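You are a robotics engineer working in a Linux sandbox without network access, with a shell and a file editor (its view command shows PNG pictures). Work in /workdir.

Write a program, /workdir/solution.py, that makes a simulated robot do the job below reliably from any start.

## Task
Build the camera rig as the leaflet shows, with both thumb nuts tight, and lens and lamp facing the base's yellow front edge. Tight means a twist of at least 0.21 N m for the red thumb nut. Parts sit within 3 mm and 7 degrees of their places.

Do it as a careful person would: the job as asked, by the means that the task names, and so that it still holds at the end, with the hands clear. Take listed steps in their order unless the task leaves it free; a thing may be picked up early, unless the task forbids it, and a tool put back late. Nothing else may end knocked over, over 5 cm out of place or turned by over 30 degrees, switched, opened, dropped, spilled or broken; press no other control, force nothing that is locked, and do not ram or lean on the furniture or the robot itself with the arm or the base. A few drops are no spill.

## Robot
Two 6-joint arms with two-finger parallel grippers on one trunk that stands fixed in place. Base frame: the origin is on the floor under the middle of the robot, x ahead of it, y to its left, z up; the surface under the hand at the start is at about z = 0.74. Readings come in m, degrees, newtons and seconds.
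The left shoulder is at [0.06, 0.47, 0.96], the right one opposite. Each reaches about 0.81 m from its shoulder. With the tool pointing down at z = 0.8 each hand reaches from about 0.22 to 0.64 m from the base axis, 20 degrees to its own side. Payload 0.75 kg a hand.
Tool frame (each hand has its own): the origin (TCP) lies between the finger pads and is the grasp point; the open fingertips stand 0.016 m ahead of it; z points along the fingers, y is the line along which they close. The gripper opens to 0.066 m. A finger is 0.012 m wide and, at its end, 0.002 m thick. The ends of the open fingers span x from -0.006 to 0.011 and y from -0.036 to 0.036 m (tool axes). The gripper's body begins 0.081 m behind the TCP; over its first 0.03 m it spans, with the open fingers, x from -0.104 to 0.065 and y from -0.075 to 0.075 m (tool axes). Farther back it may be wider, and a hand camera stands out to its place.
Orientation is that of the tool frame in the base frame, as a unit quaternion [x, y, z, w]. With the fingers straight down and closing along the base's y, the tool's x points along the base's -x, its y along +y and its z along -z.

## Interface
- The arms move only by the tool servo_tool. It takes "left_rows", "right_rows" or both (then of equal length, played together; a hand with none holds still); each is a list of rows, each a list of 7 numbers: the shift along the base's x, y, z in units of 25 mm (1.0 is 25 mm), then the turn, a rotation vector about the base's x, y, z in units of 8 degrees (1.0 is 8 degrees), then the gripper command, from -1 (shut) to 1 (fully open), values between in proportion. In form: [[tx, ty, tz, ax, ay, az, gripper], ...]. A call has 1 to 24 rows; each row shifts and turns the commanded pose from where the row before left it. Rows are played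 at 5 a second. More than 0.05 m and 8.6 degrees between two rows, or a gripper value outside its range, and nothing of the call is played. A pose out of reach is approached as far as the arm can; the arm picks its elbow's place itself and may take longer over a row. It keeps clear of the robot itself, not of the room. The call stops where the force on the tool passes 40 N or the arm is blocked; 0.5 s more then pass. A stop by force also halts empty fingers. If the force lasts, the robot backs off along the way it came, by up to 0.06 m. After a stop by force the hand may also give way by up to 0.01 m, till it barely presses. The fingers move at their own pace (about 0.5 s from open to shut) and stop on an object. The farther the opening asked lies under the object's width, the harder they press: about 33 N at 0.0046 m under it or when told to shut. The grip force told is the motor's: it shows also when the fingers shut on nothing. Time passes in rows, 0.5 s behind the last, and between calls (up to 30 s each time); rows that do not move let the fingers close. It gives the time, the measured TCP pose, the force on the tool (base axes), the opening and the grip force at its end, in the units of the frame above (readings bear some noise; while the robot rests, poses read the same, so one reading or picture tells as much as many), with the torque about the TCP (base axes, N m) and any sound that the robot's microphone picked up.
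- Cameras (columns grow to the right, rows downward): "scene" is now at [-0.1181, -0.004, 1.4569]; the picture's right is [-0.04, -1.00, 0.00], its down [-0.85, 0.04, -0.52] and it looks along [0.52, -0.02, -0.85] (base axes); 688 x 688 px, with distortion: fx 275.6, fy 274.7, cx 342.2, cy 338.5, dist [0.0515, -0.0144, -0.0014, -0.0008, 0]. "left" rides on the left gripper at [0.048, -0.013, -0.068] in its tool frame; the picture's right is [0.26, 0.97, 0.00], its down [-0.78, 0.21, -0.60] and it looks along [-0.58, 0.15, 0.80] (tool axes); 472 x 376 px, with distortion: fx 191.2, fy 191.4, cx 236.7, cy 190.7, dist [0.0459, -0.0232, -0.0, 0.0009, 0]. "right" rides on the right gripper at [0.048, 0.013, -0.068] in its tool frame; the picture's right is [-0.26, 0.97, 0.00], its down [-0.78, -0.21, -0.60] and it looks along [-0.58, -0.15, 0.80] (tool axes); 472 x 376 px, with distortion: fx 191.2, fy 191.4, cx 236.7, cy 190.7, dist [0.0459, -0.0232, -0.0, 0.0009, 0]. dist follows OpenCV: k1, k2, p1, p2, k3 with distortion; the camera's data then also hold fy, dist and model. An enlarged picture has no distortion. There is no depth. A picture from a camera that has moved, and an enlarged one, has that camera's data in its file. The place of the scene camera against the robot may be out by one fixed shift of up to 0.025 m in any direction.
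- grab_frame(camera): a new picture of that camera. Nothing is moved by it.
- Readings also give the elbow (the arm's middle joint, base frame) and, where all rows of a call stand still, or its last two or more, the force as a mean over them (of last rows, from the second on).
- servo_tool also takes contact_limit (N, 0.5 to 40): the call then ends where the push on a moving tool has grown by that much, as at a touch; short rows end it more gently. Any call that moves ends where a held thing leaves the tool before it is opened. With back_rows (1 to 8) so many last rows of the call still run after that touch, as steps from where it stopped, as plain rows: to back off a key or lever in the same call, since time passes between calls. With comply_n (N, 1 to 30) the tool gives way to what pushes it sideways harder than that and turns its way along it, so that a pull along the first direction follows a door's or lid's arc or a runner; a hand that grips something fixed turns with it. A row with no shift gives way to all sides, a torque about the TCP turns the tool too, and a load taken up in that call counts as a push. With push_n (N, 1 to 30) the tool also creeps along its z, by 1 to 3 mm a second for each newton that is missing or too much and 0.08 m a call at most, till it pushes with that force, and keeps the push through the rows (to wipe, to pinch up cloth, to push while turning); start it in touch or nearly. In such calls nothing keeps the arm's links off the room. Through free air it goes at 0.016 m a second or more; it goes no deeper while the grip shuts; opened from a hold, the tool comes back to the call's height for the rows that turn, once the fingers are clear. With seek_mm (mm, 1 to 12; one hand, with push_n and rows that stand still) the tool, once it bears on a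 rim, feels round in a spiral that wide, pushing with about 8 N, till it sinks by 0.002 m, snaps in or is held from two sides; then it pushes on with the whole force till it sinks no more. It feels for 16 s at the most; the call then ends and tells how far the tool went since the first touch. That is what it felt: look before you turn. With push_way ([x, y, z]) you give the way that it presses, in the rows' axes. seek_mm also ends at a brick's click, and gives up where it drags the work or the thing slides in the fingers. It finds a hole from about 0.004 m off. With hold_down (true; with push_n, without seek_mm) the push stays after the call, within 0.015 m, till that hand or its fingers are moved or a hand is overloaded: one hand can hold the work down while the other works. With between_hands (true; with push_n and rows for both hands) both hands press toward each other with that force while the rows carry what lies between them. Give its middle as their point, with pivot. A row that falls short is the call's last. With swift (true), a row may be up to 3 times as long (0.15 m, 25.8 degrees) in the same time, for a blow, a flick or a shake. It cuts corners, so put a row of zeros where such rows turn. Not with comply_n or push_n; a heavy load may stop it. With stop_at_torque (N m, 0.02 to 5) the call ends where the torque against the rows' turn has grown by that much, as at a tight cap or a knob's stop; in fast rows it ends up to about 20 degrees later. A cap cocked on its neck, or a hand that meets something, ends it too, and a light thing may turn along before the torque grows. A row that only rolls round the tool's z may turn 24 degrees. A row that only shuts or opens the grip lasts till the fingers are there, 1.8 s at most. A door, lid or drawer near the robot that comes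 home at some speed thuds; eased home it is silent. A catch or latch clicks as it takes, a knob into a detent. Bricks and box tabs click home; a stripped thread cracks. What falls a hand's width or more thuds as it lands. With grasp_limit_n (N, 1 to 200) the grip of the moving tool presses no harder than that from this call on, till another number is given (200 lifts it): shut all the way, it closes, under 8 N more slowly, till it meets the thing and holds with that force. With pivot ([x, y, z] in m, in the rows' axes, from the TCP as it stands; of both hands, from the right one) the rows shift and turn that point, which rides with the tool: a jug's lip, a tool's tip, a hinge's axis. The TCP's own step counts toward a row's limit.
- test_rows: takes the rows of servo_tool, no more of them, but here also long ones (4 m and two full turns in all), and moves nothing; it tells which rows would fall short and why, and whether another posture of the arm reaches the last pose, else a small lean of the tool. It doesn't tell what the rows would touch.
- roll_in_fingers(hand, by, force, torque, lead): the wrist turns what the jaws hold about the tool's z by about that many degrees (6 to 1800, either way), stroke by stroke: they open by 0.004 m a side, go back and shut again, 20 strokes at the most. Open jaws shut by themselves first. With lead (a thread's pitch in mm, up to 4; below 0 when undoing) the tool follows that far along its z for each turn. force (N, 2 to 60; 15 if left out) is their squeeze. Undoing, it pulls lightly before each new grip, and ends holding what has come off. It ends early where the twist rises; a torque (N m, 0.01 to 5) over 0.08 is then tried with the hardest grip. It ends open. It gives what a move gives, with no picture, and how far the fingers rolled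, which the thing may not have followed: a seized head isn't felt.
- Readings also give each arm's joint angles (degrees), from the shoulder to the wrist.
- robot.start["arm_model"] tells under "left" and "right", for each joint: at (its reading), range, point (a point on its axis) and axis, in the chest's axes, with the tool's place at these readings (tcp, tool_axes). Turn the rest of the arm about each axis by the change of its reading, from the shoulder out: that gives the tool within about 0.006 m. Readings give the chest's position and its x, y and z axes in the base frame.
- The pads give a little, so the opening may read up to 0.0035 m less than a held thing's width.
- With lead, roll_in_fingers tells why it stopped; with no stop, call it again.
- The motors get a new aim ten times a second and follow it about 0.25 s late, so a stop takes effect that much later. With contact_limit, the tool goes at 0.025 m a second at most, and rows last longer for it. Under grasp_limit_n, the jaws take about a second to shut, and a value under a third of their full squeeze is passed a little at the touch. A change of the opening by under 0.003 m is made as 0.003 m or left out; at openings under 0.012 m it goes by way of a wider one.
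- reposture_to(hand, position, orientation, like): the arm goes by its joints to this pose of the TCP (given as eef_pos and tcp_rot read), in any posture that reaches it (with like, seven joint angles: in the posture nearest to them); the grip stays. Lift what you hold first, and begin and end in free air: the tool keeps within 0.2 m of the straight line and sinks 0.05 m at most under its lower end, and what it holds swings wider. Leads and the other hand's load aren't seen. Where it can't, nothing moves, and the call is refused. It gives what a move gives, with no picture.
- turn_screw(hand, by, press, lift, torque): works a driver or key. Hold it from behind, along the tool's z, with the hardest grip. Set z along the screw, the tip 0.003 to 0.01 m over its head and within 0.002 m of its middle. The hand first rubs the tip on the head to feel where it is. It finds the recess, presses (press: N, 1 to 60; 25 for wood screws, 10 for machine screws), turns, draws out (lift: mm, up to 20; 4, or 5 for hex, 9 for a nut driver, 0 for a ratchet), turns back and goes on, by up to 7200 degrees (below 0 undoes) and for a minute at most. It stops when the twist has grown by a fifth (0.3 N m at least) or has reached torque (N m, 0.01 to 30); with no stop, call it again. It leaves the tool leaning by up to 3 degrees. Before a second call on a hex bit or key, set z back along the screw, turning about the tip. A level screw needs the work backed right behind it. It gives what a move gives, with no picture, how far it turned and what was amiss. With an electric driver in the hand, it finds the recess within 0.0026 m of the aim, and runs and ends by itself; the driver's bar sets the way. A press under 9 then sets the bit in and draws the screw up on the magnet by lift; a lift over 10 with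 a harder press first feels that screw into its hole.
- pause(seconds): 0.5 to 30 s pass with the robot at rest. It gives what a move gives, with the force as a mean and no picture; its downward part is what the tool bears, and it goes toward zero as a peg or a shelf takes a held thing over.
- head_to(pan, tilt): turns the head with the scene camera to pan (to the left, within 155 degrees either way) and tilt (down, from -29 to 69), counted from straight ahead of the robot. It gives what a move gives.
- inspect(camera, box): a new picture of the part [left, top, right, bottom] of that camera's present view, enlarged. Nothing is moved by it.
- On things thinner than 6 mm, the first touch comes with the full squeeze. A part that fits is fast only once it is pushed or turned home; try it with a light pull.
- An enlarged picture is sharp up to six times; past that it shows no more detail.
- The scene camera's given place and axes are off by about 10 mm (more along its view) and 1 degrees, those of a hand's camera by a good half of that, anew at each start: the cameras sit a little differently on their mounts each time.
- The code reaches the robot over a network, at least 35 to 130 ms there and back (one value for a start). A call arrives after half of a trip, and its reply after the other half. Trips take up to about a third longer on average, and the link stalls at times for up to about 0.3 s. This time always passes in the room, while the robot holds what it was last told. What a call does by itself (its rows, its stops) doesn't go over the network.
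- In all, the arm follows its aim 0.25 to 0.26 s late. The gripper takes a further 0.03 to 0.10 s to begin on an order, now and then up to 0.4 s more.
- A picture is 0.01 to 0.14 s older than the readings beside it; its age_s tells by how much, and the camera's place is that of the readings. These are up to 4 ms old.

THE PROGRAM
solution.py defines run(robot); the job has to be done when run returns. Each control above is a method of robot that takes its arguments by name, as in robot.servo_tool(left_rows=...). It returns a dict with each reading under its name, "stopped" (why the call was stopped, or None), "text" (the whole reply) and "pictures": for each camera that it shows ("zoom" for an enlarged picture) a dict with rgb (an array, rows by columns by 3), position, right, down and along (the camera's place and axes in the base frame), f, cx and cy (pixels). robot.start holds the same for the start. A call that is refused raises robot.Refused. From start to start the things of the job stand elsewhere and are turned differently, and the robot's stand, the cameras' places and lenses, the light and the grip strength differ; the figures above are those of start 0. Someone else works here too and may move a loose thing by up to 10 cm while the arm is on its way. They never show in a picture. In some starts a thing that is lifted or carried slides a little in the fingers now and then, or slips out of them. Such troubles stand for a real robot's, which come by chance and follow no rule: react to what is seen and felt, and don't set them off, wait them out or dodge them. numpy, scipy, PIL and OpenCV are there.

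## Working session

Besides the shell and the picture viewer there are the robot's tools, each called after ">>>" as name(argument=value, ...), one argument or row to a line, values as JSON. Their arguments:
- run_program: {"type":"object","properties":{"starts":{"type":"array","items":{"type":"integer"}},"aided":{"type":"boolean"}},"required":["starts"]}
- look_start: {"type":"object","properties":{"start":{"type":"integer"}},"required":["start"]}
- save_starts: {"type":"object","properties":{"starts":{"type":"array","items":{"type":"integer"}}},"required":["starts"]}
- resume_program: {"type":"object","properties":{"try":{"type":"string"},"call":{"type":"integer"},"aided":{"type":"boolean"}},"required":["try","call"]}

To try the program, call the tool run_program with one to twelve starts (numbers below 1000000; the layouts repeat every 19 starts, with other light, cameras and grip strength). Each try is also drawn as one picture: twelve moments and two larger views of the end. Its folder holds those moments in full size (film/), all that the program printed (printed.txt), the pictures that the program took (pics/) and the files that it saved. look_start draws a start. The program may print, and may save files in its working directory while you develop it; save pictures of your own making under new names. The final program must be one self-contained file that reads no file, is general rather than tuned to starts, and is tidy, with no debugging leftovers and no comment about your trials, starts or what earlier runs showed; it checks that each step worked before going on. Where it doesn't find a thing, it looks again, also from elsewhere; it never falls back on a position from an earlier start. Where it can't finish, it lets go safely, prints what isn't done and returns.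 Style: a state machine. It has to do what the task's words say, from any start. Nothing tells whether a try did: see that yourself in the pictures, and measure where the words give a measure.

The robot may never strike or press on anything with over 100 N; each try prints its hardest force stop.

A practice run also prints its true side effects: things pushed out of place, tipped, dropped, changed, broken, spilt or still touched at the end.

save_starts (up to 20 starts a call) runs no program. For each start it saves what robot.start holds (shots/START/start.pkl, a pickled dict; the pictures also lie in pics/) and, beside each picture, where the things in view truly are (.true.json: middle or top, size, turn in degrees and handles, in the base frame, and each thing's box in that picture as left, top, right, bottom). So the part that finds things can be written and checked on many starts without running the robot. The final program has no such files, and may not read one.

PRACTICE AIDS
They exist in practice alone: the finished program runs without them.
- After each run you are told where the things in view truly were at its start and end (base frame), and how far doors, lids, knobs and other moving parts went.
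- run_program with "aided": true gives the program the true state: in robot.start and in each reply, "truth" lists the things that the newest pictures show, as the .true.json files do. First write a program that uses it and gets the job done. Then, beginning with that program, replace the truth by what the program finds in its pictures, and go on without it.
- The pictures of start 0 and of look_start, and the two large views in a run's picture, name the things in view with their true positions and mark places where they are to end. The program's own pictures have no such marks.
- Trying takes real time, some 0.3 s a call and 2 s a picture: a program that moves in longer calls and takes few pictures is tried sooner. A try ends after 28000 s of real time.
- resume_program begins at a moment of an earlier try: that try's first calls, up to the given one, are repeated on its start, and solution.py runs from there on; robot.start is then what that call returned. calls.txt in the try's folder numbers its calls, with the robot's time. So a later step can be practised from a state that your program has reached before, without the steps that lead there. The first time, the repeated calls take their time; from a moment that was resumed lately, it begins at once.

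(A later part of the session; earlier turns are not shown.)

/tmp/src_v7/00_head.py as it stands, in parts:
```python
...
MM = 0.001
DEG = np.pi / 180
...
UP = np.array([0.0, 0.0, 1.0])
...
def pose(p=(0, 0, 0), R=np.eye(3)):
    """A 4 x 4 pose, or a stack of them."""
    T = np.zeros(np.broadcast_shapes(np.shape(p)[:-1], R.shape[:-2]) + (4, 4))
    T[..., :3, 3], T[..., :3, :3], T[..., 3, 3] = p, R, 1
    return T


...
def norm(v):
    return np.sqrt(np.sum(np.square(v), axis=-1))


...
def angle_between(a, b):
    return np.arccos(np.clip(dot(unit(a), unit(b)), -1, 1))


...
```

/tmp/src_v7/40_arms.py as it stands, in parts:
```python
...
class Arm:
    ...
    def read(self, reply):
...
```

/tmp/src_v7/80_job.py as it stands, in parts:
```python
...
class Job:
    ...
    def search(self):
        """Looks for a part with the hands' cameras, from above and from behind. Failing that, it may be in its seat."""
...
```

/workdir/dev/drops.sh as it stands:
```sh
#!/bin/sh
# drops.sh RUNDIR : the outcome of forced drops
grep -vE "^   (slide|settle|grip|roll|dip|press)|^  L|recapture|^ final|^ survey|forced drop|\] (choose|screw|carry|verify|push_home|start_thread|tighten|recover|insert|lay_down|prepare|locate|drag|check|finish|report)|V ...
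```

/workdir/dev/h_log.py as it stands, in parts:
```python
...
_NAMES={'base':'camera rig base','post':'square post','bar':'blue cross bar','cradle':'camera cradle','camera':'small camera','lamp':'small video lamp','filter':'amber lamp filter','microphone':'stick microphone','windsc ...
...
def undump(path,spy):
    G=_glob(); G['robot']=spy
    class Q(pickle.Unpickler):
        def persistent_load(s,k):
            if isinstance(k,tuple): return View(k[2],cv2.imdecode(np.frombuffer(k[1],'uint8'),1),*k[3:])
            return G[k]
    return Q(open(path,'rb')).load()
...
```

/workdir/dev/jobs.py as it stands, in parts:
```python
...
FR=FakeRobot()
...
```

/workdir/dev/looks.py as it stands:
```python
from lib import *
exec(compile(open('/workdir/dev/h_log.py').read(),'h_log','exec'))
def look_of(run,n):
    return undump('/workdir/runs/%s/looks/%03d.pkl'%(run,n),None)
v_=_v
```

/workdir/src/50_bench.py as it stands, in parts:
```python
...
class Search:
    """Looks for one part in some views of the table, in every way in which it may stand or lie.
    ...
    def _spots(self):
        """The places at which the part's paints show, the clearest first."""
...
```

>>> run_program(
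  starts=[86,87,88,89,90,91],
  aided=true,
)

```text
start 86: the program ran to its end; ended at 554 s after 318 calls; force stops 0; side effects: none; picture: runs/029_start86/film.png
truly, at the start (base frame, m): camera rig base middle [0.456, -0.129, 0.755], turned -13.0 degrees; square post middle [0.54, 0.147, 0.798], turned -92.0 degrees; square post middle [0.538, 0.077, 0.798], turned -92.0 degrees; blue cross bar middle [0.452, 0.225, 0.767], turned -2.0 degrees; camera cradle middle [0.563, -0.255, 0.758], turned 94.0 degrees; small camera middle [0.43, -0.345, 0.783], turned -68.0 degrees; small video lamp middle [0.46, 0.15, 0.783], turned -92.0 degrees; amber lamp filter middle [0.458, 0.085, 0.775], turned -92.0 degrees; stick microphone middle [0.584, -0.493, 0.779], turned 179.0 degrees; yellow windscreen middle [0.438, -0.463, 0.78], turned -88.0 degrees; green battery pack middle [0.351, -0.405, 0.772], turned -100.0 degrees; red thumb nut middle [0.375, 0.153, 0.767], turned -92.0 degrees; red thumb nut middle [0.373, 0.085, 0.767], turned -92.0 degrees; first gear tray middle [0.45, 0.15, 0.75], turned -92.0 degrees; second gear tray middle [0.431, -0.403, 0.75], turned -88.0 degrees
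truly, at the end (base frame, m): camera rig base middle [0.366, -0.072, 0.755], turned -30.0 degrees; square post middle [0.341, 0.113, 0.77], turned -8.0 degrees; square post middle [0.536, 0.078, 0.798], turned -92.0 degrees; blue cross bar middle [0.452, 0.228, 0.767], turned -5.0 degrees; camera cradle middle [0.563, -0.255, 0.758], turned 94.0 degrees; small camera middle [0.43, -0.345, 0.783], turned -68.0 degrees; small video lamp middle [0.458, 0.151, 0.783], turned -92.0 degrees; amber lamp filter middle [0.456, 0.086, 0.775], turned -92.0 degrees; stick microphone middle [0.584, -0.493, 0.779], turned 179.0 degrees; yellow windscreen middle [0.438, -0.463, 0.78], turned -88.0 degrees; green battery pack middle [0.349, -0.1, 0.773], turned 150.0 degrees; red thumb nut middle [0.373, 0.153, 0.767], turned -92.0 degrees; red thumb nut middle [0.371, 0.085, 0.767], turned -92.0 degrees; second gear tray middle [0.431, -0.403, 0.75], turned -88.0 degrees; letter z block middle [0.532, 0.497, 0.753], turned -170.0 degrees

start 87: the program ran to its end; ended at 821 s after 375 calls; force stops 0; side effects: none; picture: runs/029_start87/film.png
truly, at the start (base frame, m): camera rig base middle [0.448, 0.022, 0.755], turned 164.0 degrees; square post middle [0.528, 0.322, 0.798], turned -86.0 degrees; square post middle [0.533, 0.252, 0.798], turned -86.0 degrees; blue cross bar middle [0.432, 0.39, 0.767], turned 4.0 degrees; camera cradle middle [0.492, -0.141, 0.754], turned 176.0 degrees; small camera middle [0.414, -0.245, 0.783], turned -68.0 degrees; small video lamp middle [0.448, 0.316, 0.783], turned -86.0 degrees; amber lamp filter middle [0.453, 0.251, 0.775], turned -86.0 degrees; stick microphone middle [0.61, -0.361, 0.751],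 turned 91.0 degrees; yellow windscreen middle [0.423, -0.363, 0.78], turned -88.0 degrees; green battery pack middle [0.335, -0.307, 0.772], turned -100.0 degrees; red thumb nut middle [0.363, 0.309, 0.767], turned -86.0 degrees; red thumb nut middle [0.369, 0.241, 0.767], turned -86.0 degrees; first gear tray middle [0.438, 0.315, 0.75], turned -86.0 degrees; letter p block middle [0.532, 0.533, 0.753], turned -98.0 degrees; letter r block middle [0.594, 0.505, 0.753], turned -176.0 degrees
truly, at the end (base frame, m): camera rig base middle [0.362, 0.079, 0.755], turned -160.0 degrees; square post middle [0.475, 0.212, 0.814], turned -123.0 degrees; square post middle [0.431, 0.071, 0.804], turned -71.0 degrees; blue cross bar middle [0.432, 0.39, 0.767], turned 4.0 degrees; camera cradle middle [0.492, -0.141, 0.754], turned 176.0 degrees; small camera middle [0.414, -0.245, 0.783], turned -68.0 degrees; small video lamp middle [0.448, 0.316, 0.783], turned -86.0 degrees; amber lamp filter middle [0.453, 0.251, 0.775], turned -86.0 degrees; stick microphone middle [0.61, -0.361, 0.751], turned 91.0 degrees; yellow windscreen middle [0.423, -0.363, 0.78], turned -88.0 degrees; green battery pack middle [0.351, 0.109, 0.773], turned -160.0 degrees; red thumb nut middle [0.363, 0.309, 0.767], turned -86.0 degrees; red thumb nut middle [0.368, 0.241, 0.767], turned -86.0 degrees; letter z block middle [0.532, 0.597, 0.753], turned -170.0 degrees; letter p block middle [0.532, 0.533, 0.753], turned -98.0 degrees

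start 88: the program ran to its end; ended at 1812 s after 991 calls; force stops 0; side effects: rg mic is still touched; picture: runs/029_start88/film.png
truly, at the start (base frame, m): camera rig base middle [0.496, -0.014, 0.755], turned -97.0 degrees; square post middle [0.55, 0.322, 0.798], turned -83.0 degrees; square post middle [0.559, 0.252, 0.798], turned -83.0 degrees; blue cross bar middle [0.452, 0.385, 0.767], turned 7.0 degrees; camera cradle middle [0.621, -0.145, 0.758], turned -76.0 degrees; small camera middle [0.491, -0.242, 0.783], turned -70.0 degrees; small video lamp middle [0.471, 0.312, 0.783], turned -83.0 degrees; amber lamp filter middle [0.479, 0.247, 0.775], turned -83.0 degrees; stick microphone middle [0.601, -0.475, 0.751], turned -5.0 degrees; yellow windscreen middle [0.495, -0.36, 0.78], turned -90.0 degrees; green battery pack middle [0.41, -0.3, 0.772], turned -102.0 degrees; red thumb nut middle [0.386, 0.301, 0.767], turned -83.0 degrees; red thumb nut middle [0.395, 0.234, 0.767], turned -83.0 degrees; first gear tray middle [0.461, 0.31, 0.75], turned -83.0 degrees; second gear tray middle [0.49, -0.3, 0.75], turned -90.0 degrees; letter p block middle [0.582, 0.533, 0.753], turned -98.0 degrees
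truly, at the end (base frame, m): camera rig base middle [0.297, 0.066, 0.755], turned -93.0 degrees; square post middle [0.33, 0.127, 0.804], turned 86.0 degrees; square post middle [0.324, 0.003, 0.804], turned -94.0 degrees; blue cross bar middle [0.326, 0.064, 0.842], turned -93.0 degrees; camera cradle middle [0.326, 0.064, 0.856], turned 88.0 degrees; small camera middle [0.329, 0.064, 0.893], turned -93.0 degrees; small video lamp middle [0.332, 0.178, 0.872], turned -92.0 degrees; amber lamp filter middle [0.326, 0.175, 0.919], turned 85.0 degrees; yellow windscreen middle [0.495, -0.36, 0.78], turned -90.0 degrees; green battery pack middle [0.265, 0.068, 0.773], turned -93.0 degrees; red thumb nut middle [0.324, 0.003, 0.863], turned 64.0 degrees; red thumb nut middle [0.33, 0.127, 0.863], turned 119.0 degrees; letter z block middle [0.582, 0.597, 0.753], turned -170.0 degrees

start 89: the program ran to its end; ended at 588 s after 322 calls; force stops 0; side effects: none; picture: runs/029_start89/film.png
truly, at the start (base frame, m): camera rig base middle [0.459, -0.05, 0.755], turned -142.0 degrees; square post middle [0.509, 0.266, 0.798], turned -87.0 degrees; square post middle [0.513, 0.196, 0.798], turned -87.0 degrees; blue cross bar middle [0.416, 0.337, 0.767], turned 3.0 degrees; camera cradle middle [0.444, -0.514, 0.754], turned -28.0 degrees; small camera middle [0.441, -0.291, 0.783], turned -70.0 degrees; small video lamp middle [0.429, 0.262, 0.783], turned -87.0 degrees; amber lamp filter middle [0.432, 0.198, 0.775], turned -87.0 degrees; stick microphone middle [0.53, -0.42, 0.787], turned -90.0 degrees; yellow windscreen middle [0.445, -0.41, 0.78], turned -90.0 degrees; green battery pack middle [0.36, -0.35, 0.772], turned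 -102.0 degrees; red thumb nut middle [0.344, 0.258, 0.767], turned -87.0 degrees; red thumb nut middle [0.348, 0.19, 0.767], turned -87.0 degrees; first gear tray middle [0.419, 0.262, 0.75], turned -87.0 degrees; second gear tray middle [0.44, -0.35, 0.75], turned -90.0 degrees; letter p block middle [0.532, 0.483, 0.753], turned -98.0 degrees
truly, at the end (base frame, m): camera rig base middle [0.327, 0.011, 0.755], turned -109.0 degrees; square post middle [0.374, 0.06, 0.804], turned -109.0 degrees; square post middle [0.432, 0.037, 0.794], turned -99.0 degrees; blue cross bar middle [0.416, 0.337, 0.767], turned 3.0 degrees; camera cradle middle [0.444, -0.514, 0.754], turned -28.0 degrees; small camera middle [0.441, -0.291, 0.783], turned -70.0 degrees; small video lamp middle [0.429, 0.262, 0.783], turned -87.0 degrees; amber lamp filter middle [0.432, 0.198, 0.775], turned -87.0 degrees; stick microphone middle [0.53, -0.42, 0.787], turned -90.0 degrees; yellow windscreen middle [0.445, -0.41, 0.78], turned -90.0 degrees; green battery pack middle [0.296, 0.022, 0.773], turned -109.0 degrees; red thumb nut middle [0.344, 0.258, 0.767], turned -87.0 degrees; red thumb nut middle [0.348, 0.19, 0.767], turned -87.0 degrees; letter z block middle [0.532, 0.547, 0.753], turned -170.0 degrees

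start 90: the program ran to its end; ended at 1544 s after 1176 calls; force stops 0; side effects: none; picture: runs/029_start90/film.png
truly, at the start (base frame, m): camera rig base middle [0.435, -0.151, 0.755], turned -92.0 degrees; square post middle [0.543, 0.168, 0.798], turned -88.0 degrees; square post middle [0.546, 0.098, 0.798], turned -88.0 degrees; blue cross bar middle [0.451, 0.24, 0.767], turned 2.0 degrees; camera cradle middle [0.527, -0.341, 0.754], turned 173.0 degrees; small camera middle [0.433, -0.442, 0.783], turned -67.0 degrees; small video lamp middle [0.463, 0.165, 0.783], turned -88.0 degrees; amber lamp filter middle [0.466, 0.1, 0.775], turned -88.0 degrees; stick microphone middle [0.528, -0.566, 0.787], turned -87.0 degrees; yellow windscreen middle [0.443, -0.56, 0.78], turned -87.0 degrees; green battery pack middle [0.355, -0.504, 0.772], turned -99.0 degrees; red thumb nut middle [0.378, 0.162, 0.767], turned -88.0 degrees; red thumb nut middle [0.381, 0.094, 0.767], turned -88.0 degrees; second gear tray middle [0.435, -0.5, 0.75], turned -87.0 degrees; camera rig leaflet middle [0.734, -0.155, 0.873], turned -95.0 degrees; first gear tray middle [0.453, 0.165, 0.75], turned -88.0 degrees
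truly, at the end (base frame, m): camera rig base middle [0.341, -0.065, 0.755], turned -32.0 degrees; square post middle [0.305, -0.007, 0.804], turned 148.0 degrees; square post middle [0.41, -0.073, 0.804], turned -122.0 degrees; blue cross bar middle [0.358, -0.04, 0.842], turned -31.0 degrees; camera cradle middle [0.358, -0.04, 0.856], turned -32.0 degrees; small camera middle [0.356, -0.044, 0.889], turned -32.0 degrees; small video lamp middle [0.26, 0.019, 0.872], turned -31.0 degrees; amber lamp filter middle [0.257, 0.014, 0.892], turned -31.0 degrees; stick microphone middle [0.455, -0.099, 0.876], turned -4.0 degrees; yellow windscreen middle [0.455, -0.099, 0.909], turned 9.0 degrees; green battery pack middle [0.324, -0.092, 0.773], turned -32.0 degrees; red thumb nut middle [0.305, -0.007, 0.863], turned 68.0 degrees; red thumb nut middle [0.41, -0.073, 0.863], turned 135.0 degrees; second gear tray middle [0.435, -0.5, 0.75], turned -87.0 degrees

start 91: the program ran to its end; ended at 1659 s after 1232 calls; force stops 0; side effects: none; picture: runs/029_start91/film.png
truly, at the start (base frame, m): camera rig base middle [0.524, 0.002, 0.755], turned 136.0 degrees; square post middle [0.557, 0.296, 0.798], turned -83.0 degrees; square post middle [0.566, 0.227, 0.798], turned -83.0 degrees; blue cross bar middle [0.459, 0.359, 0.767], turned 7.0 degrees; camera cradle middle [0.494, -0.434, 0.759], turned 96.0 degrees; small camera middle [0.423, -0.231, 0.783], turned -56.0 degrees; small video lamp middle [0.478, 0.286, 0.783], turned -83.0 degrees; amber lamp filter middle [0.486, 0.222, 0.775], turned -83.0 degrees; stick microphone middle [0.54, -0.335, 0.787], turned -76.0 degrees; yellow windscreen middle [0.455, -0.345,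 0.78], turned -76.0 degrees; green battery pack middle [0.359, -0.307, 0.772], turned -88.0 degrees; red thumb nut middle [0.394, 0.275, 0.767], turned -83.0 degrees; red thumb nut middle [0.402, 0.208, 0.767], turned -83.0 degrees; first gear tray middle [0.468, 0.285, 0.75], turned -83.0 degrees; second gear tray middle [0.436, -0.288, 0.75], turned -76.0 degrees; letter p block middle [0.582, 0.533, 0.753], turned -98.0 degrees
truly, at the end (base frame, m): camera rig base middle [0.361, 0.09, 0.755], turned -178.0 degrees; square post middle [0.424, 0.063, 0.804], turned -89.0 degrees; square post middle [0.3, 0.058, 0.804], turned -88.0 degrees; blue cross bar middle [0.363, 0.061, 0.842], turned -179.0 degrees; camera cradle middle [0.363, 0.061, 0.856], turned 1.0 degrees; small camera middle [0.363, 0.065, 0.889], turned -179.0 degrees; small video lamp middle [0.478, 0.063, 0.872], turned -177.0 degrees; amber lamp filter middle [0.477, 0.069, 0.892], turned -177.0 degrees; stick microphone middle [0.25, 0.058, 0.876], turned -67.0 degrees; yellow windscreen middle [0.25, 0.058, 0.909], turned -113.0 degrees; green battery pack middle [0.36, 0.122, 0.773], turned -178.0 degrees; red thumb nut middle [0.424, 0.063, 0.864], turned -16.0 degrees; red thumb nut middle [0.357, 0.13, 0.792], turned -70.0 degrees
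```

```bash
cd /workdir; for s in 86 87 89; do echo "== $s"; dev/drops.sh runs/029_start$s; done
```

```text
== 86

#105 pick battery right w38 c0.3 0>0 | the battery does not sit right | #143 pick battery right w38 c0.3 0>0
#181 pick post left w20 c0.3 15>15 | DROP post f=0.68 at [337 32 971] |  T [([0.341, 0.113, 0.77], -8.0, 90), ([0.536, 0.079, 0.798], -92.0, 0)] |  F True  [499 249 770] t89  E[-41 170 -28] t0 | #213 pick post left w20 c2.9 0>0 via [45 34 75] | the post is not where it should be | #230 pick post left w20 c3.3 0>0 via [45 34 75] | the post is not where it should be | #243 search 
#272 pick post left w20 c1.9 0>0 via [45 34 75] | the post is not between the fingers | #300 pick post left w20 c0.1 0>0 | the post is not where it should be | Not done: post, post, bar, nut, nut, lamp, cradle, microphone, filter, camera, windscreen | END t=554 calls=318 cpu=145
== 87

#68 pick battery right w38 c1.7 29>30 | DROP battery f=0.91 at [349 94 849] |  T [([0.347, 0.108, 0.778], 20.0, 8)] |  F True  [345 92 782] t179  E[-2 0 4] t8 | #103 pick battery left w38 c0.2 0>0
#138 pick post left w20 c0.0 0>0 | DROP post f=0.50 at [472 200 933] |  T [([0.475, 0.212, 0.814], -123.0, 0), ([0.533, 0.252, 0.798], -86.0, 0)] |  F True  [513 235 814] t0  E[-20 -1 16] t0 | #171 pick post left w20 c1.5 14>15 via [32 -9 74] | the post lies otherwise than it seemed | #184 pick post left w20 c2.4 14^>15^ via [32 -9 74] | the post is not where it should be | #201 search 
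#230 pick post left w20 c0.3 15>14
#271 pick post left w20 c5.0 0>0 via [35 -3 75] | the post lies otherwise than it seemed | #284 pick post left w20 c3.5 15^>15^ via [32 -14 75] | the post is not where it should be | #297 pick post left w20 c3.2 0>0 via [32 -4 75] | the post lies otherwise than it seemed | #314 search 
#343 pick post left w20 c0.0 0>0 | the post is not where it should be | #359 pick post left w20 c4.1 15>15 via [29 -4 75] | the post lies otherwise than it seemed | Not done: post, bar, nut, nut, lamp, cradle, microphone, filter, camera, windscreen | END t=820 calls=375 cpu=272
== 89

#90 pick battery right w38 c0.4 0>0 | DROP battery f=0.89 at [309 21 853] |  T [([0.296, 0.021, 0.773], -108.0, 0)] |  F True  [303 19 782] t179  E[-6 -0 9] t0 | #118 pick battery left w38 c0.2 0>0
#160 pick post left w20 c0.0 0>0
#198 pick post left w20 c0.3 15>14 | DROP post f=0.58 at [445 37 844] |  T [([0.374, 0.06, 0.804], -109.0, 0), ([0.432, 0.037, 0.794], -99.0, 0)] |  F True  [334 353 770] t89  E[-53 293 -34] t0 | #228 pick post left w20 c2.1 0>0 via [51 26 77] | the post lies otherwise than it seemed | #245 pick post left w20 c2.6 0>0 via [51 26 77] | the post is not where it should be | #258 search 
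#287 pick post left w20 c1.5 0>0 via [56 21 77] | the post is not where it should be | #302 pick post left w20 c3.1 0>0 via [51 26 77] | the post is not where it should be | Not done: post, bar, nut, nut, lamp, cradle, microphone, filter, camera, windscreen | END t=588 calls=322 cpu=169
```

```bash
cd /workdir && for s in 88 90 91; do echo "== $s"; dev/drops.sh runs/029_start$s; done
```

```text
== 88

#93 pick battery right w38 c0.7 0>0 | DROP battery f=0.80 at [326 10 810] |  T [([0.329, 0.011, 0.782], -94.0, 0)] |  F True  [325 10 782] t179  E[1 0 0] t0 | #123 pick battery left w38 c0.3 0>0
#173 pick post left w20 c0.0 0>0
#213 pick post left w20 c0.1 0>0
#254 pick bar left w28 c0.5 0>0
#292 pick nut left w26 c0.2 0>0 | DROP nut f=0.08 at [382 238 833] |  T [([0.386, 0.301, 0.767], -83.0, 0), ([0.39, 0.237, 0.767], -83.0, 0)] |  F True  [381 239 767] t0  E[-4 3 0] t0 | #321 pick nut left w26 c0.2 0>0
#359 pick nut left w26 c0.2 0>0 | DROP nut f=0.13 at [382 279 839] |  T [([0.392, 0.278, 0.767], -79.0, 0), ([0.33, 0.128, 0.863], 118.0, 1)] |  F True  [383 281 767] t0  E[-4 3 0] t0 | #389 pick nut left w26 c0.2 0>0
#426 pick lamp left w16 c0.0 0>0 | DROP lamp f=0.35 at [427 314 917] |  T [([0.487, 0.318, 0.772], -76.0, 90)] |  F True  [477 323 772] t89  E[-6 5 -0] t90 | #460 pick lamp left w58 c4.5 30^>60
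#495 pick cradle right w14 c4.5 55>54 via [46 -53 74] | DROP cradle f=0.68 at [533 -459 825] |  T [([0.62, -0.144, 0.8], -76.0, 40)] |  F True  [582 -533 759] t179  E[-34 -389 -41] t40 | #526 pick cradle right w38 c2.5 30^>60 via [40 -26 79]
#557 pick cradle right w38 c2.5 44^>45
#604 pick microphone right w22 c2.7 21^>75 | DROP microphone f=1.00 at [316 -53 904] |  T [([0.083, 0.06, 0.151], 31.0, 90)] |  F True seated [321 -49 876] t0  E[241 -109 725] t90 | #642 revisit  | the microphone is not in its seat | #658 search  | the microphone is not in sight | #693 revisit  | the microphone is not in its seat | #708 search  | the microphone is not in sight | GIVEN UP microphone
#744 pick filter left w4 c0.2 0>0 | DROP filter f=1.00 at [318 179 956] |  T [([0.325, 0.176, 0.92], 89.0, 58)] |  F True seated [319 181 892] t0  E[-3 3 -28] t58 | #773 revisit  | the filter is not in its seat | #787 pick filter left w50 c4.3 15^>73 | the filter is not where it should be | #800 search 
#828 pick filter left w50 c4.4 30^>59 | the filter is not where it should be | #843 pick filter left w50 c4.4 14^>74 | the filter is not where it should be | GIVEN UP filter
#859 pick camera right w28 c1.0 14>15 | DROP camera f=1.00 at [312 65 919] |  T [([0.33, 0.065, 0.89], -91.0, 71)] |  F True seated [320 67 890] t0  E[-7 -0 -1] t71 | #894 revisit  | the camera is not in its seat | #912 pick camera right w56 c3.7 45^>45 via [43 -0 74] | the camera is not where it should be | #927 search 
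#955 pick camera left w56 c9.8 3>30 via [40 28 81] | the camera lies otherwise than it seemed | #972 pick camera left w28 c1.6 15^>15^ | the camera is not where it should be | GIVEN UP camera | The rig is built. | END t=1812 calls=991 cpu=505
== 90

#67 pick battery right w38 c0.2 0>0 | DROP battery f=0.77 at [381 -141 852] |  T [([0.352, -0.503, 0.815], -100.0, 0)] |  F True  [344 -180 752] t179  E[-21 307 -63] t0 | #101 pick battery right w38 c0.2 0>0
#144 pick post left w20 c0.2 15>14
#197 pick post left w20 c0.8 29>30 | DROP post f=0.79 at [456 -22 845] |  T [([0.305, -0.006, 0.804], 148.0, 0), ([0.414, 0.032, 0.75], 86.0, 90)] |  F True  [426 51 750] t89  E[-2 3 -0] t90 | #233 pick post left w20 c3.1 0>0 via [46 36 75]
#279 pick post left w20 c2.8 29^>60 via [55 -5 74]
#316 pick post right w20 c0.6 15>14
#354 pick bar left w28 c0.8 15>15 | DROP bar f=0.79 at [411 38 881] |  T [([0.4, 0.019, 0.76], -21.0, 12)] |  F True  [422 36 747] t0  E[7 0 -13] t12 | #386 pick bar left w28 c1.6 15^>15^ | the bar lies otherwise than it seemed | #401 pick bar left w28 c2.6 15^>15^ | the bar is not where it should be | #416 search 
#426 pick bar left w28 c1.2 0>0 via [46 41 74] | the bar has slid to the fingertips and is put back | #469 pick bar left w28 c0.6 11>14
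#508 pick nut left w26 c0.1 0>0
#546 pick nut left w26 c0.3 0>0 via [35 -1 85] | DROP nut f=0.00 at [388 113 815] |  T [([0.305, -0.007, 0.863], 67.0, 0), ([0.379, 0.096, 0.767], -88.0, 0)] |  F True  [390 114 767] t0  E[-3 0 0] t0 | #574 pick nut left w26 c0.3 0>0 via [35 -1 85]
#609 pick nut right w26 c0.0 0>0
#650 pick lamp left w16 c0.0 0>0 | DROP lamp f=0.98 at [271 41 909] |  T [([0.269, 0.018, 0.925], -33.0, 16)] |  F True  [273 38 953] t0  E[-11 4 28] t16 | the lamp has slid in the fingers | #712 pick cradle right w14 c5.9 34^>90 | DROP cradle f=0.75 at [319 -104 1021] |  T [([0.204, -0.384, 0.758], -82.0, 41)] |  F True  [224 -372 758] t41  E[5 -5 0] t41 | #746 pick cradle right w14 c3.9 48>48 via [43 -27 74]
#773 pick cradle right w38 c0.5 40>0 | the cradle has slid to the fingertips and is put back | #799 pick cradle right w38 c0.5 40>0 |    !! servo_tool stopped in row 8 (right hand): the held thing left the tool; the commanded pose is now the measured one [] | the right arm was stopped: stopped in row 8 (right hand): the held thing left the tool; the commanded pose is now the measured one | #824 pick cradle right w38 c0.7 11^>29
#869 pick microphone right w22 c0.0 0>0 | DROP microphone f=0.22 at [495 -538 971] |  T [([0.472, -0.555, 0.799], -87.0, 0)] |  F True  [505 -547 787] t0  E[18 -9 -12] t0 | #903 pick microphone right w22 c0.0 0>0 | the microphone lies otherwise than it seemed | #916 pick microphone right w22 c2.4 15^>75
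#955 pick filter left w4 c0.2 0>0
#1045 pick camera right w56 c0.2 0>0 | DROP camera f=1.00 at [369 -30 918] |  T [([0.356, -0.046, 0.928], -32.0, 1)] |  F True  [370 -30 956] t0  E[-1 -1 28] t1 | #1096 pick windscreen right w32 c0.1 0>0 | DROP windscreen f=0.27 at [529 -434 859] |  T [([0.509, -0.452, 0.78], -29.0, 0)] |  F True  [530 -434 781] t0  E[6 2 1] t0 | #1125 pick windscreen right w32 c0.1 0>0 | The rig is built. | END t=1544 calls=1176 cpu=224
== 91

#95 pick battery right w38 c0.2 15>15 via [33 7 79] | DROP battery f=1.00 at [330 71 809] |  T [([0.296, 0.07, 0.782], 75.0, 0)] |  F True  [323 73 782] t179  E[0 -0 0] t0 | #128 pick battery left w38 c0.2 0>0
#166 pick post left w20 c0.1 0>0
#199 pick post left w20 c0.2 15>14 | DROP post f=0.98 at [325 65 855] |  T [([0.424, 0.063, 0.804], -87.0, 0), ([0.301, 0.058, 0.804], -88.0, 0)] |  F True seated [328 62 805] t0  E[-1 -1 0] t0 | #229 revisit 
#234 pick bar left w28 c0.6 0>0
#269 pick nut left w26 c0.2 0>0 | DROP nut f=1.00 at [450 66 887] |  T [([0.424, 0.063, 0.864], -15.0, 0), ([0.402, 0.209, 0.767], -83.0, 0)] |  F True seated [452 66 857] t0  E[0 -1 -8] t0 | #302 revisit 
#325 pick nut left w26 c0.1 0>0 | DROP nut f=0.62 at [385 131 876] |  T [([0.424, 0.063, 0.864], -15.0, 0), ([0.357, 0.13, 0.792], -70.0, 0)] |  F False  [688 522 753] t89  E[302 387 -39] t0 | #352 search  | the nut is not in sight | #387 revisit  | the nut is not in its seat | #403 search  | the nut is not in sight | #438 revisit  | the nut is not in its seat | GIVEN UP nut
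#456 pick lamp left w16 c0.2 14>15 | DROP lamp f=0.98 at [498 73 910] |  T [([0.577, 0.074, 0.769], -64.0, 90)] |  F True seated [504 70 872] t1  E[-101 -10 103] t90 | #485 revisit  | the lamp is not in its seat | #503 pick lamp left w50 c3.2 30>30 via [50 35 79]
#539 pick lamp left w24 c2.1 0>0 via [50 35 79]
#572 pick lamp left w24 c2.1 0>0 via [50 35 79]
#601 pick lamp left w24 c2.1 0>0 via [50 35 79] |    !! servo_tool stopped in row 6 (left hand): the held thing left the tool; the commanded pose is now the measured one [] | the left arm was stopped: stopped in row 6 (left hand): the held thing left the tool; the commanded pose is now the measured one | #625 search 
#627 pick lamp left w50 c2.2 0>0 via [50 35 79]
#656 pick lamp left w16 c5.0 59^>30
#699 pick cradle right w38 c0.7 30>30
#742 pick microphone right w22 c0.1 0>0 | DROP microphone f=0.59 at [439 -106 922] |  T [([0.503, -0.053, 0.751], -122.0, 90)] |  F True  [533 -49 751] t89  E[1 -0 -0] t90 | #771 pick microphone right w22 c3.3 21^>75
#813 pick filter left w4 c0.6 14>15 | DROP filter f=0.92 at [489 90 959] |  T [([0.534, 0.118, 0.742], -83.0, 90)] |  F True  [563 122 742] t89  E[-0 0 -0] t90 | #844 pick filter left w62 c4.4 0>0 via [46 31 76]
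#876 pick filter left w50 c4.3 15^>74 | the filter does not go in | the filter does not go in | #1069 pick filter left w50 c5.7 44^>44
#1112 pick camera right w56 c1.2 15^>15^ | DROP camera f=1.00 at [390 68 920] |  T [([0.363, 0.065, 0.928], -180.0, 1)] |  F True  [391 70 959] t1  E[-1 1 30] t1 | #1162 pick windscreen right w32 c0.1 14>14 | DROP windscreen f=0.42 at [476 -190 902] |  T [([0.368, -0.279, 0.776], 155.0, 90)] |  F True  [397 -277 776] t89  E[-0 -1 -0] t90 | #1191 pick windscreen right w32 c2.2 30^>59 | The rig is built. | END t=1658 calls=1232 cpu=255
```

```bash
cd /workdir && for s in 86 87 89; do grep -A7 "FORCED DROP post" runs/029_start$s/out.txt | grep -E "survey" | head -1; done; python3 - <<'E'
import cv2,re
import numpy as np
ims=[]
for s in (86,87,89):
    t=open('/workdir/runs/029_start%d/out.txt'%s).read(); k=t.index('FORCED DROP post'); n=re.search(r'survey (S\d+)',t[k:])[1]
    ims.append(cv2.imread('/workdir/runs/029_start%d/looks/%s.jpg'%(s,n))[120:540,200:1250])
cv2.imwrite('/workdir/pics/a.png',np.vstack(ims))
E
```

```text
 survey S4 tray+2 tray+1 post+10 nut+1 nut+1 microphone+1 windscreen+2 (8s)
 survey S3 post+10 nut+1 nut+1 windscreen+2 (11s)
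 survey S4 tray+1 post+14 nut+1 nut+1 windscreen+2 (11s)
```

View /workdir/pics/a.png

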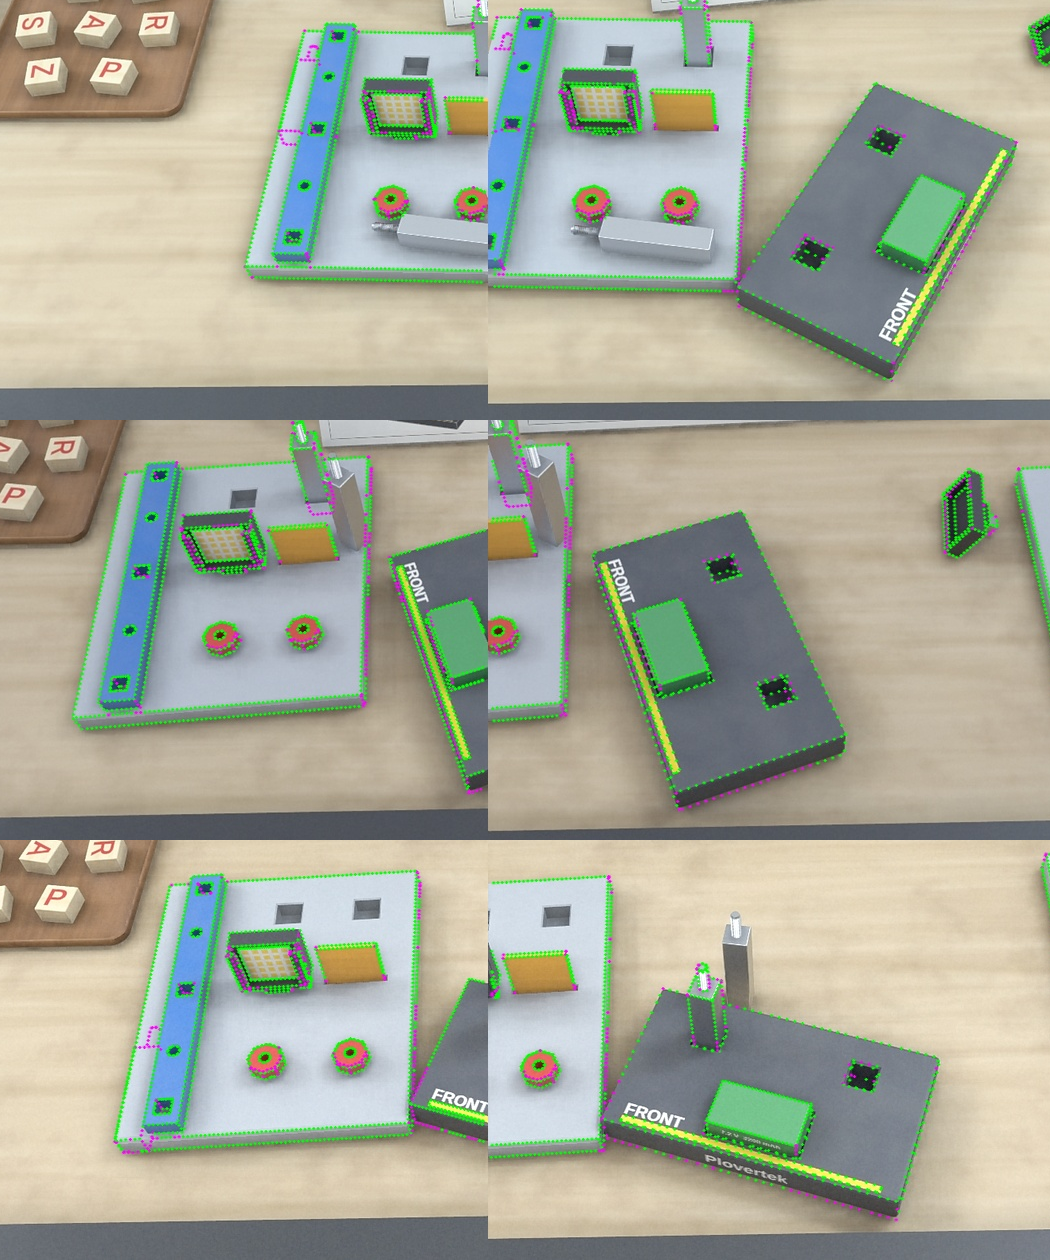

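```bash
cd /workdir/dev && cat t_seek.py | head -40; cat > t_drop.py <<'E'
"""surveys that followed a drop: what the search makes of the dropped part"""
from jobs import *
import re
def cases(pat=''):
    for f in sorted(glob.glob('/workdir/runs/02[69]*/out.txt')+glob.glob('/workdir/runs/03*/out.txt')):
        t=open(f).read(); run=f.split('/')[-2]
        for m in re.finditer(r'FORCED DROP (\w+)',t):
            s=re.search(r'survey (S\d+)',t[m.end():])
            if s and re.search(pat,run+' '+m[1]): yield run,s[1],m[1]
def load(run,S):
    job,tiles,truth=undump('/workdir/runs/%s/looks/%s.pkl'%(run,S),FR)
    for p in job.bench.parts+job.bench.trays+[job.bench.base]: p.__dict__.setdefault('handled',True)
    return job,tiles,truth
if __name__=='__main__':
  for run,S,name in cases(sys.argv[1]):
    job,tiles,truth=load(run,S); B=job.bench; part=job.part
    if part.found: continue
    tb=[t for t in truth if 'base' in t['name']][0]; sh=B.base.centre-tb['centre']
    ts=[t for t in truth if t['name']==_NAMES[name] and not any(p is not part and p.kind is part.kind and norm(p.centre-sh-t['centre'])<.015 for p in B.parts)]
    if not ts: continue
    c=ts[0]['centre']+sh; se=Search(B,part,tiles); log=[]; rf=se.refine
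    def refine(): w=rf(); log.append((w,norm(part.centre-c)/MM,angle_between(part.pose[:3,2],UP)/DEG)); return w
    se.refine=refine; w=se.run()
    sp=[norm((s-c)[:2])/MM for s in se._spots()]
    print(run[4:],name,'tilt',ts[0]['tilt'],'best %.2f err %.0f'%(w,norm(part.centre-c)/MM),'near:',' '.join('%.2f/%.0f/%.0f'%l for l in sorted(log,key=lambda l:l[1])[:3]),'n',len(log),'spot',int(np.argmin(sp)),'%.0f'%min(sp),flush=True)
E
python3 t_drop.py 'post'
```

```text
from looks import *
run=sys.argv[1]
chart=undump(sorted(glob.glob('/workdir/runs/%s/ck/*.pkl'%run))[0],None)[0].bench.chart
for n in map(int,sys.argv[2:]):
    job,arm,views,part,a,k,tr=look_of(run,n); B=job.bench; B.chart=chart; job.sight.register(arm,views); s='%d'%n
    for p in B.parts:
        T,rest=p.pose,p.rest; px,d=views[0].project(p.centre); p.found=False
        w=Search(B,p,views).run(); e=p.kind.apart(p.pose,T)/MM
        if views[0].holds(px) and d>0 or w>0.2: s+=' | %s %.2fm w%.2f e%.0f'%(p.name[:3],d,w,e)
        p.lay(T); p.rest=rest; p.found=True
    print(s,flush=True)Traceback (most recent call last):
  File "/workdir/dev/t_drop.py", line 19, in <module>
    ts=[t for t in truth if t['name']==_NAMES[name] and not any(p is not part and p.kind is part.kind and norm(p.centre-sh-t['centre'])<.015 for p in B.parts)]
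                                       ^^^^^^
NameError: name '_NAMES' is not defined
```

```bash
cd /workdir/dev && sed -i 's/^from jobs import \*/from jobs import *\nfrom looks import _NAMES/' t_drop.py && timeout 570 python3 t_drop.py ''
```

```text
start70 battery tilt 0 best 0.65 err 3 near: 0.65/3/179 0.65/3/179 0.38/8/91 n 8 spot 0 18
start70 bar tilt 0 best 0.84 err 3 near: 0.16/2/0 0.16/2/0 0.76/3/0 n 64 spot 0 33
start70 nut tilt 0 best 0.70 err 1 near: 0.53/1/0 0.63/1/0 0.64/1/0 n 8 spot 0 0
start70 nut tilt 0 best 0.82 err 2 near: 0.72/2/0 0.75/2/0 0.68/2/0 n 8 spot 0 3
start70 lamp tilt 90 best 0.62 err 1 near: 0.62/1/90 0.61/1/90 0.33/2/90 n 12 spot 0 16
start70 cradle tilt 41 best 0.66 err 1 near: 0.66/1/41 0.66/1/41 0.65/1/41 n 12 spot 0 11
start70 microphone tilt 90 best 0.48 err 0 near: 0.48/0/90 0.47/1/90 0.06/9/90 n 12 spot 0 14
start70 camera tilt 81 best 0.35 err 1 near: 0.13/1/90 0.35/1/83 0.35/1/83 n 320 spot 5 16
start70 windscreen tilt 0 best 0.87 err 1 near: 0.79/1/0 0.67/4/90 0.67/4/90 n 8 spot 0 5
start71 battery tilt 0 best 0.50 err 1 near: 0.49/1/179 0.50/1/180 0.10/14/90 n 8 spot 0 16
start71 bar tilt 0 best 0.79 err 2 near: 0.72/2/0 0.21/7/91 0.03/13/0 n 8 spot 0 25
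start71 nut tilt 0 best 0.83 err 2 near: 0.75/2/0 0.74/2/0 0.64/2/0 n 8 spot 0 2
start71 lamp tilt 40 best 0.45 err 2 near: 0.45/2/41 0.38/2/40 0.18/8/179 n 12 spot 0 3
start71 cradle tilt 61 best 0.61 err 2 near: 0.60/2/61 0.61/2/61 0.22/13/41 n 12 spot 0 8
start71 filter tilt 90 best 0.64 err 1 near: 0.62/1/90 0.64/1/90 0.21/9/90 n 10 spot 5 15
start71 windscreen tilt 0 best 0.90 err 4 near: 0.82/4/0 0.76/6/90 0.76/6/90 n 8 spot 1 11
start72 post tilt 0 best 0.61 err 2 near: 0.54/2/0 0.55/2/0 0.55/2/0 n 14 spot 1 12
start72 post tilt 0 best 0.30 err 500 near: 0.23/1/0 0.24/1/0 0.24/1/0 n 326 spot 4 2
start72 bar tilt 149 best 0.45 err 8 near: 0.41/7/1 0.13/9/87 0.02/11/89 n 8 spot 0 5
start73 battery tilt 0 best 0.70 err 7 near: 0.70/6/180 0.70/6/180 0.67/6/180 n 8 spot 0 11
start73 post tilt 0 best 0.58 err 6 near: 0.42/6/0 0.01/76/0 0.04/187/0 n 7 spot 1 9
start73 lamp tilt 0 best 0.93 err 7 near: 0.66/7/0 0.17/17/1 0.00/557/0 n 4 spot 1 6
start73 cradle tilt 61 best 0.54 err 11 near: 0.11/7/1 0.54/11/61 0.21/12/42 n 12 spot 0 6
start73 microphone tilt 90 best 0.57 err 9 near: 0.11/6/90 0.57/9/90 0.56/9/90 n 12 spot 0 13
start73 filter tilt 90 best 0.71 err 6 near: 0.71/6/90 0.71/6/90 0.25/17/1 n 10 spot 0 10
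start86 post tilt 90 best 0.35 err 2 near: 0.35/2/90 0.28/3/89 0.03/9/90 n 321 spot 1 20
start87 battery tilt 8 best 0.20 err 5 near: 0.20/5/179 0.20/5/179 0.20/5/179 n 32 spot 2 16
start87 post tilt 0 best 0.31 err 55 near: 0.23/6/0 0.23/6/0 0.23/6/0 n 327 spot 1 8
start88 battery tilt 0 best 0.66 err 1 near: 0.64/1/179 0.66/1/179 0.66/1/179 n 8 spot 0 20
start88 nut tilt 0 best 0.86 err 5 near: 0.64/4/180 0.68/5/180 0.70/5/180 n 8 spot 0 6
start88 nut tilt 0 best 0.84 err 5 near: 0.61/5/180 0.68/5/180 0.66/5/180 n 8 spot 0 5
start88 lamp tilt 90 best 0.63 err 8 near: 0.63/8/90 0.23/12/1 0.18/13/2 n 12 spot 2 16
start88 cradle tilt 40 best 0.69 err 392 near: 0.00/94/1 0.00/306/0 0.27/372/90 n 12 spot 39 171
start89 battery tilt 0 best 0.29 err 10 near: 0.13/10/180 0.29/10/179 0.29/10/179 n 40 spot 3 23
start89 post tilt 0 best 0.27 err 271 near: 0.17/1/0 0.17/1/0 0.18/1/0 n 327 spot 0 13
start90 battery tilt 0 best 0.67 err 314 near: 0.26/312/89 0.67/314/180 0.67/314/180 n 8 spot 7 273
start90 post tilt 90 best 0.42 err 3 near: 0.41/3/90 0.42/3/90 0.42/3/90 n 321 spot 0 10
start90 bar tilt 12 best 0.46 err 15 near: 0.24/8/91 0.42/15/4 0.03/42/87 n 8 spot 0 22
start90 nut tilt 0 best 0.82 err 3 near: 0.51/1/180 0.66/1/180 0.67/1/180 n 8 spot 0 1
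start90 cradle tilt 41 best 0.24 err 7 near: 0.14/2/0 0.11/3/0 0.11/3/0 n 324 spot 0 16
start90 microphone tilt 0 best 0.60 err 23 near: 0.53/7/0 0.34/12/179 0.55/23/0 n 12 spot 3 4
start90 windscreen tilt 0 best 0.88 err 6 near: 0.80/6/0 0.67/6/180 0.76/7/90 n 8 spot 2 7
start91 battery tilt 0 best 0.68 err 1 near: 0.68/1/179 0.68/1/179 0.30/8/90 n 8 spot 1 17
start91 nut tilt 0 best 0.04 err 494 near: 0.02/33/90 -25.30/182/90 -0.00/182/90 n 273 spot 0 20
start91 microphone tilt 90 best 0.53 err 1 near: 0.53/1/90 0.53/1/90 0.08/2/90 n 12 spot 8 14
start91 filter tilt 90 best 0.70 err 1 near: 0.63/1/90 0.70/1/90 0.26/8/90 n 10 spot 1 9
start91 windscreen tilt 90 best 0.72 err 2 near: 0.72/3/90 0.70/3/90 0.71/3/90 n 8 spot 0 5
```

```bash
cd /workdir/dev && cat t_slips.py | head -30; grep -H "left the tool" ../runs/0[12]*/out.txt | grep -v '!!' | cut -d: -f1 | uniq -c
```

```text
from looks import *
import re
for run in sys.argv[1:]:
    L=open('/workdir/runs/%s/out.txt'%run).read().split('\n'); state=''; seq=[]; cur=None
    for l in L:
        m=re.match(r'\[(\d+) #\d+\] (\w+) ?(\w*)',l)
        if m:
            state=m[2]
            if state=='pick': cur=[m[3],m[1],None,[]]; seq.append(cur)
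        if cur is None: continue
        if l.startswith('   grip') and state=='pick': cur[2]=l.split()[1:]
        m=re.match(r'  L(\d+) ',l)
        if m and cur[2] and state in('pick','carry','insert','push_home','lay_down'): cur[3].append((state,int(m[1])))
        if 'left the tool' in l and '!!' in l: cur[3].append((state,-1))
    out=[]
    for name,t,g,ls in seq:
        s=''; prev=np.zeros(6)
        for st,n in ls:
            if n<0: s+=' %s:DROP'%st; continue
            job,arm,views,part,a,k,tr=look_of(run,n)
            if arm.held is not part: continue
            d=difference(part.local,job.move.hold)*U; d[:3]=(carry(part.local@inv(job.move.hold),PAD)-PAD)/MM
            if norm((d-prev)[:3])>3.5 or norm((d-prev)[3:])>6: s+=' %s:L%d%s'%(st,n,v_(d,0)); prev=d
        if s: out.append('  %s@%s %s%s'%(name,t,g,s))
    print(run,len(seq),'picks'); print('\n'.join(out)) if out else 0
      1 ../runs/017_start22/out.txt
      1 ../runs/020_start57/out.txt
      1 ../runs/023_start63/out.txt
      1 ../runs/024_start64/out.txt
      1 ../runs/024_start65/out.txt
      1 ../runs/026_start70/out.txt
      1 ../runs/027_start74/out.txt
      1 ../runs/029_start90/out.txt
      1 ../runs/029_start91/out.txt
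```

```bash
cd /workdir/dev && (python3 t_slips.py 028_start{78,79,80,82} 024_start6{4,5,6} > /tmp/s1.txt 2>&1 & python3 t_slips.py 028_start8{3,4,5} 027_start7{4,5,6} 023_start63 029_start90 > /tmp/s2.txt 2>&1; wait); cat /tmp/s1.txt /tmp/s2.txt | cut -c1-200; for r in 023_start63 024_start64 024_start65 029_start90; do echo == $r; grep -B7 -m1 "!!.*left the tool" ../runs/$r/out.txt | cut -c1-130; done
```

```text
028_start78 15 picks
028_start79 13 picks
028_start80 12 picks
  post@220 ['19.2', '33N'] carry:L31[-1 0 4 0 1 -0]
028_start82 13 picks
024_start64 8 picks
  lamp@774 ['15.1', '28N'] pick:L89[0 0 13 1 -0 0] carry:L91[0 -0 0 0 0 0] insert:DROP
024_start65 15 picks
  battery@142 ['37.1', '33N'] pick:DROP
  battery@180 ['37.1', '34N'] carry:L20[1 -0 4 -0 0 -0]
  cradle@993 ['3.2', '33N'] pick:L119[-1 -0 -5 6 -15 1] carry:L121[-5 -0 1 0 2 0]
024_start66 13 picks
028_start83 14 picks
  nut@340 ['25.5', '33N'] insert:L57[0 0 3 0 2 -0]
  camera@1056 ['55.1', '33N'] carry:L137[2 -0 5 -0 0 0]
028_start84 13 picks
  cradle@888 ['3.2', '33N'] pick:L103[-4 -0 0 0 1 0]
028_start85 14 picks
027_start74 13 picks
  nut@533 ['25.5', '28N'] start_thread:DROP
027_start75 15 picks
  post@247 ['19.1', '33N'] pick:L46[-3 -1 3 -1 1 -0]
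  nut@593 ['25.4', '33N'] carry:L89[1 0 4 1 3 1]
027_start76 14 picks
023_start63 15 picks
  cradle@825 ['13.3', '33N'] carry:DROP
  cradle@912 ['3.1', '33N'] pick:L111[-4 0 1 1 1 0]
029_start90 29 picks
  post@311 ['19.0', '33N'] pick:L45[3 2 2 -2 -5 1] carry:L47[5 1 -2 -5 -2 1]
  bar@620 ['27.7', '33N'] pick:L97[5 -0 -9 -8 4 1] lay_down:L99[5 -0 -9 -7 10 1] lay_down:L101[4 0 -10 -4 17 1] lay_down:L103[3 0 -10 -3 23 1]
  lamp@894 ['14.8', '33N'] carry:L154[-14 -0 29 -0 14 0] carry:L155[0 -0 -0 0 0 0]
  cradle@1070 ['37.2', '33N'] pick:L178[7 0 10 -1 8 -0]
  cradle@1101 ['37.2', '33N'] pick:DROP
  camera@1385 ['55.1', '33N'] carry:L224[-0 0 26 -1 -0 1]
== 023_start63
   slide [-0.2 1.3 -0.9]/0.3
  L100 ag0.78 h0.4/0.1 s0.80 f0.68 d0.3/0.2 E[4 2 0] t61
   settle2 [-0.8 0.3 0.8]/0.5
   grip 13.3 33N
   slide [1.2 0.5 0.6]/0.5
  L101 ag0.78 h0.1/0.1 s0.85 f0.75 d0.9/0.5 E[4 3 -0] t62
[856 #580] carry 
   !! servo_tool stopped in row 9 (right hand): the held thing left the tool; the commanded pose is now the measured one ['heard: 
== 024_start64
[800 #548] recover 
   grip 15.1 28N
  recapture tray rivals 0+24 moved 0.1 (0.3s)
 survey S2 windscreen+3 (1s)
[805 #555] carry 
  L91 ag0.76 h0.2/0.1 s0.76 f0.65 d0.2/0.1 off[2.6 -1.1 33.1]/0.4 E[-1 -0 -0] t0
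[807 #559] insert 
   !! servo_tool stopped in row 5 (left hand): the held thing left the tool; the commanded pose is now the measured one ['heard: t
== 024_start65
  L12 ag0.81 h0.9/0.2 s0.84 f0.72 d0.1/0.9 E[-7 -1 0] t0
   slide [0.0 0.4 -0.4]/0.2
  L13 ag0.79 h0.2/0.1 s0.84 f0.72 d0.1/0.1 E[-7 -1 0] t0
   slide [1.1 -0.8 -1.0]/0.3
  L14 ag0.75 h0.2/0.1 s0.81 f0.73 d0.1/0.1 E[-7 -2 0] t0
   settle5 [-0.2 0.2 -0.9]/0.4
   grip 37.1 33N
   !! servo_tool stopped in row 9 (right hand): the held thing left the tool; the commanded pose is now the measured one []
== 029_start90
  L181 ag0.71 h0.2/0.0 s0.81 f0.75 d0.2/0.2 E[3 1 0] t41
   slide [0.1 -0.2 -0.7]/0.5
  L182 ag0.75 h0.1/0.1 s0.85 f0.81 d0.2/0.0 E[3 1 -0] t41
   slide [-0.2 -0.8 -0.1]/0.4
  L183 ag0.78 h0.2/0.0 s0.87 f0.82 d0.0/0.0 E[3 1 -0] t41
   settle3 [-0.8 -0.3 -0.4]/0.3
   grip 37.2 33N
   !! servo_tool stopped in row 8 (right hand): the held thing left the tool; the commanded pose is now the measured one []
```

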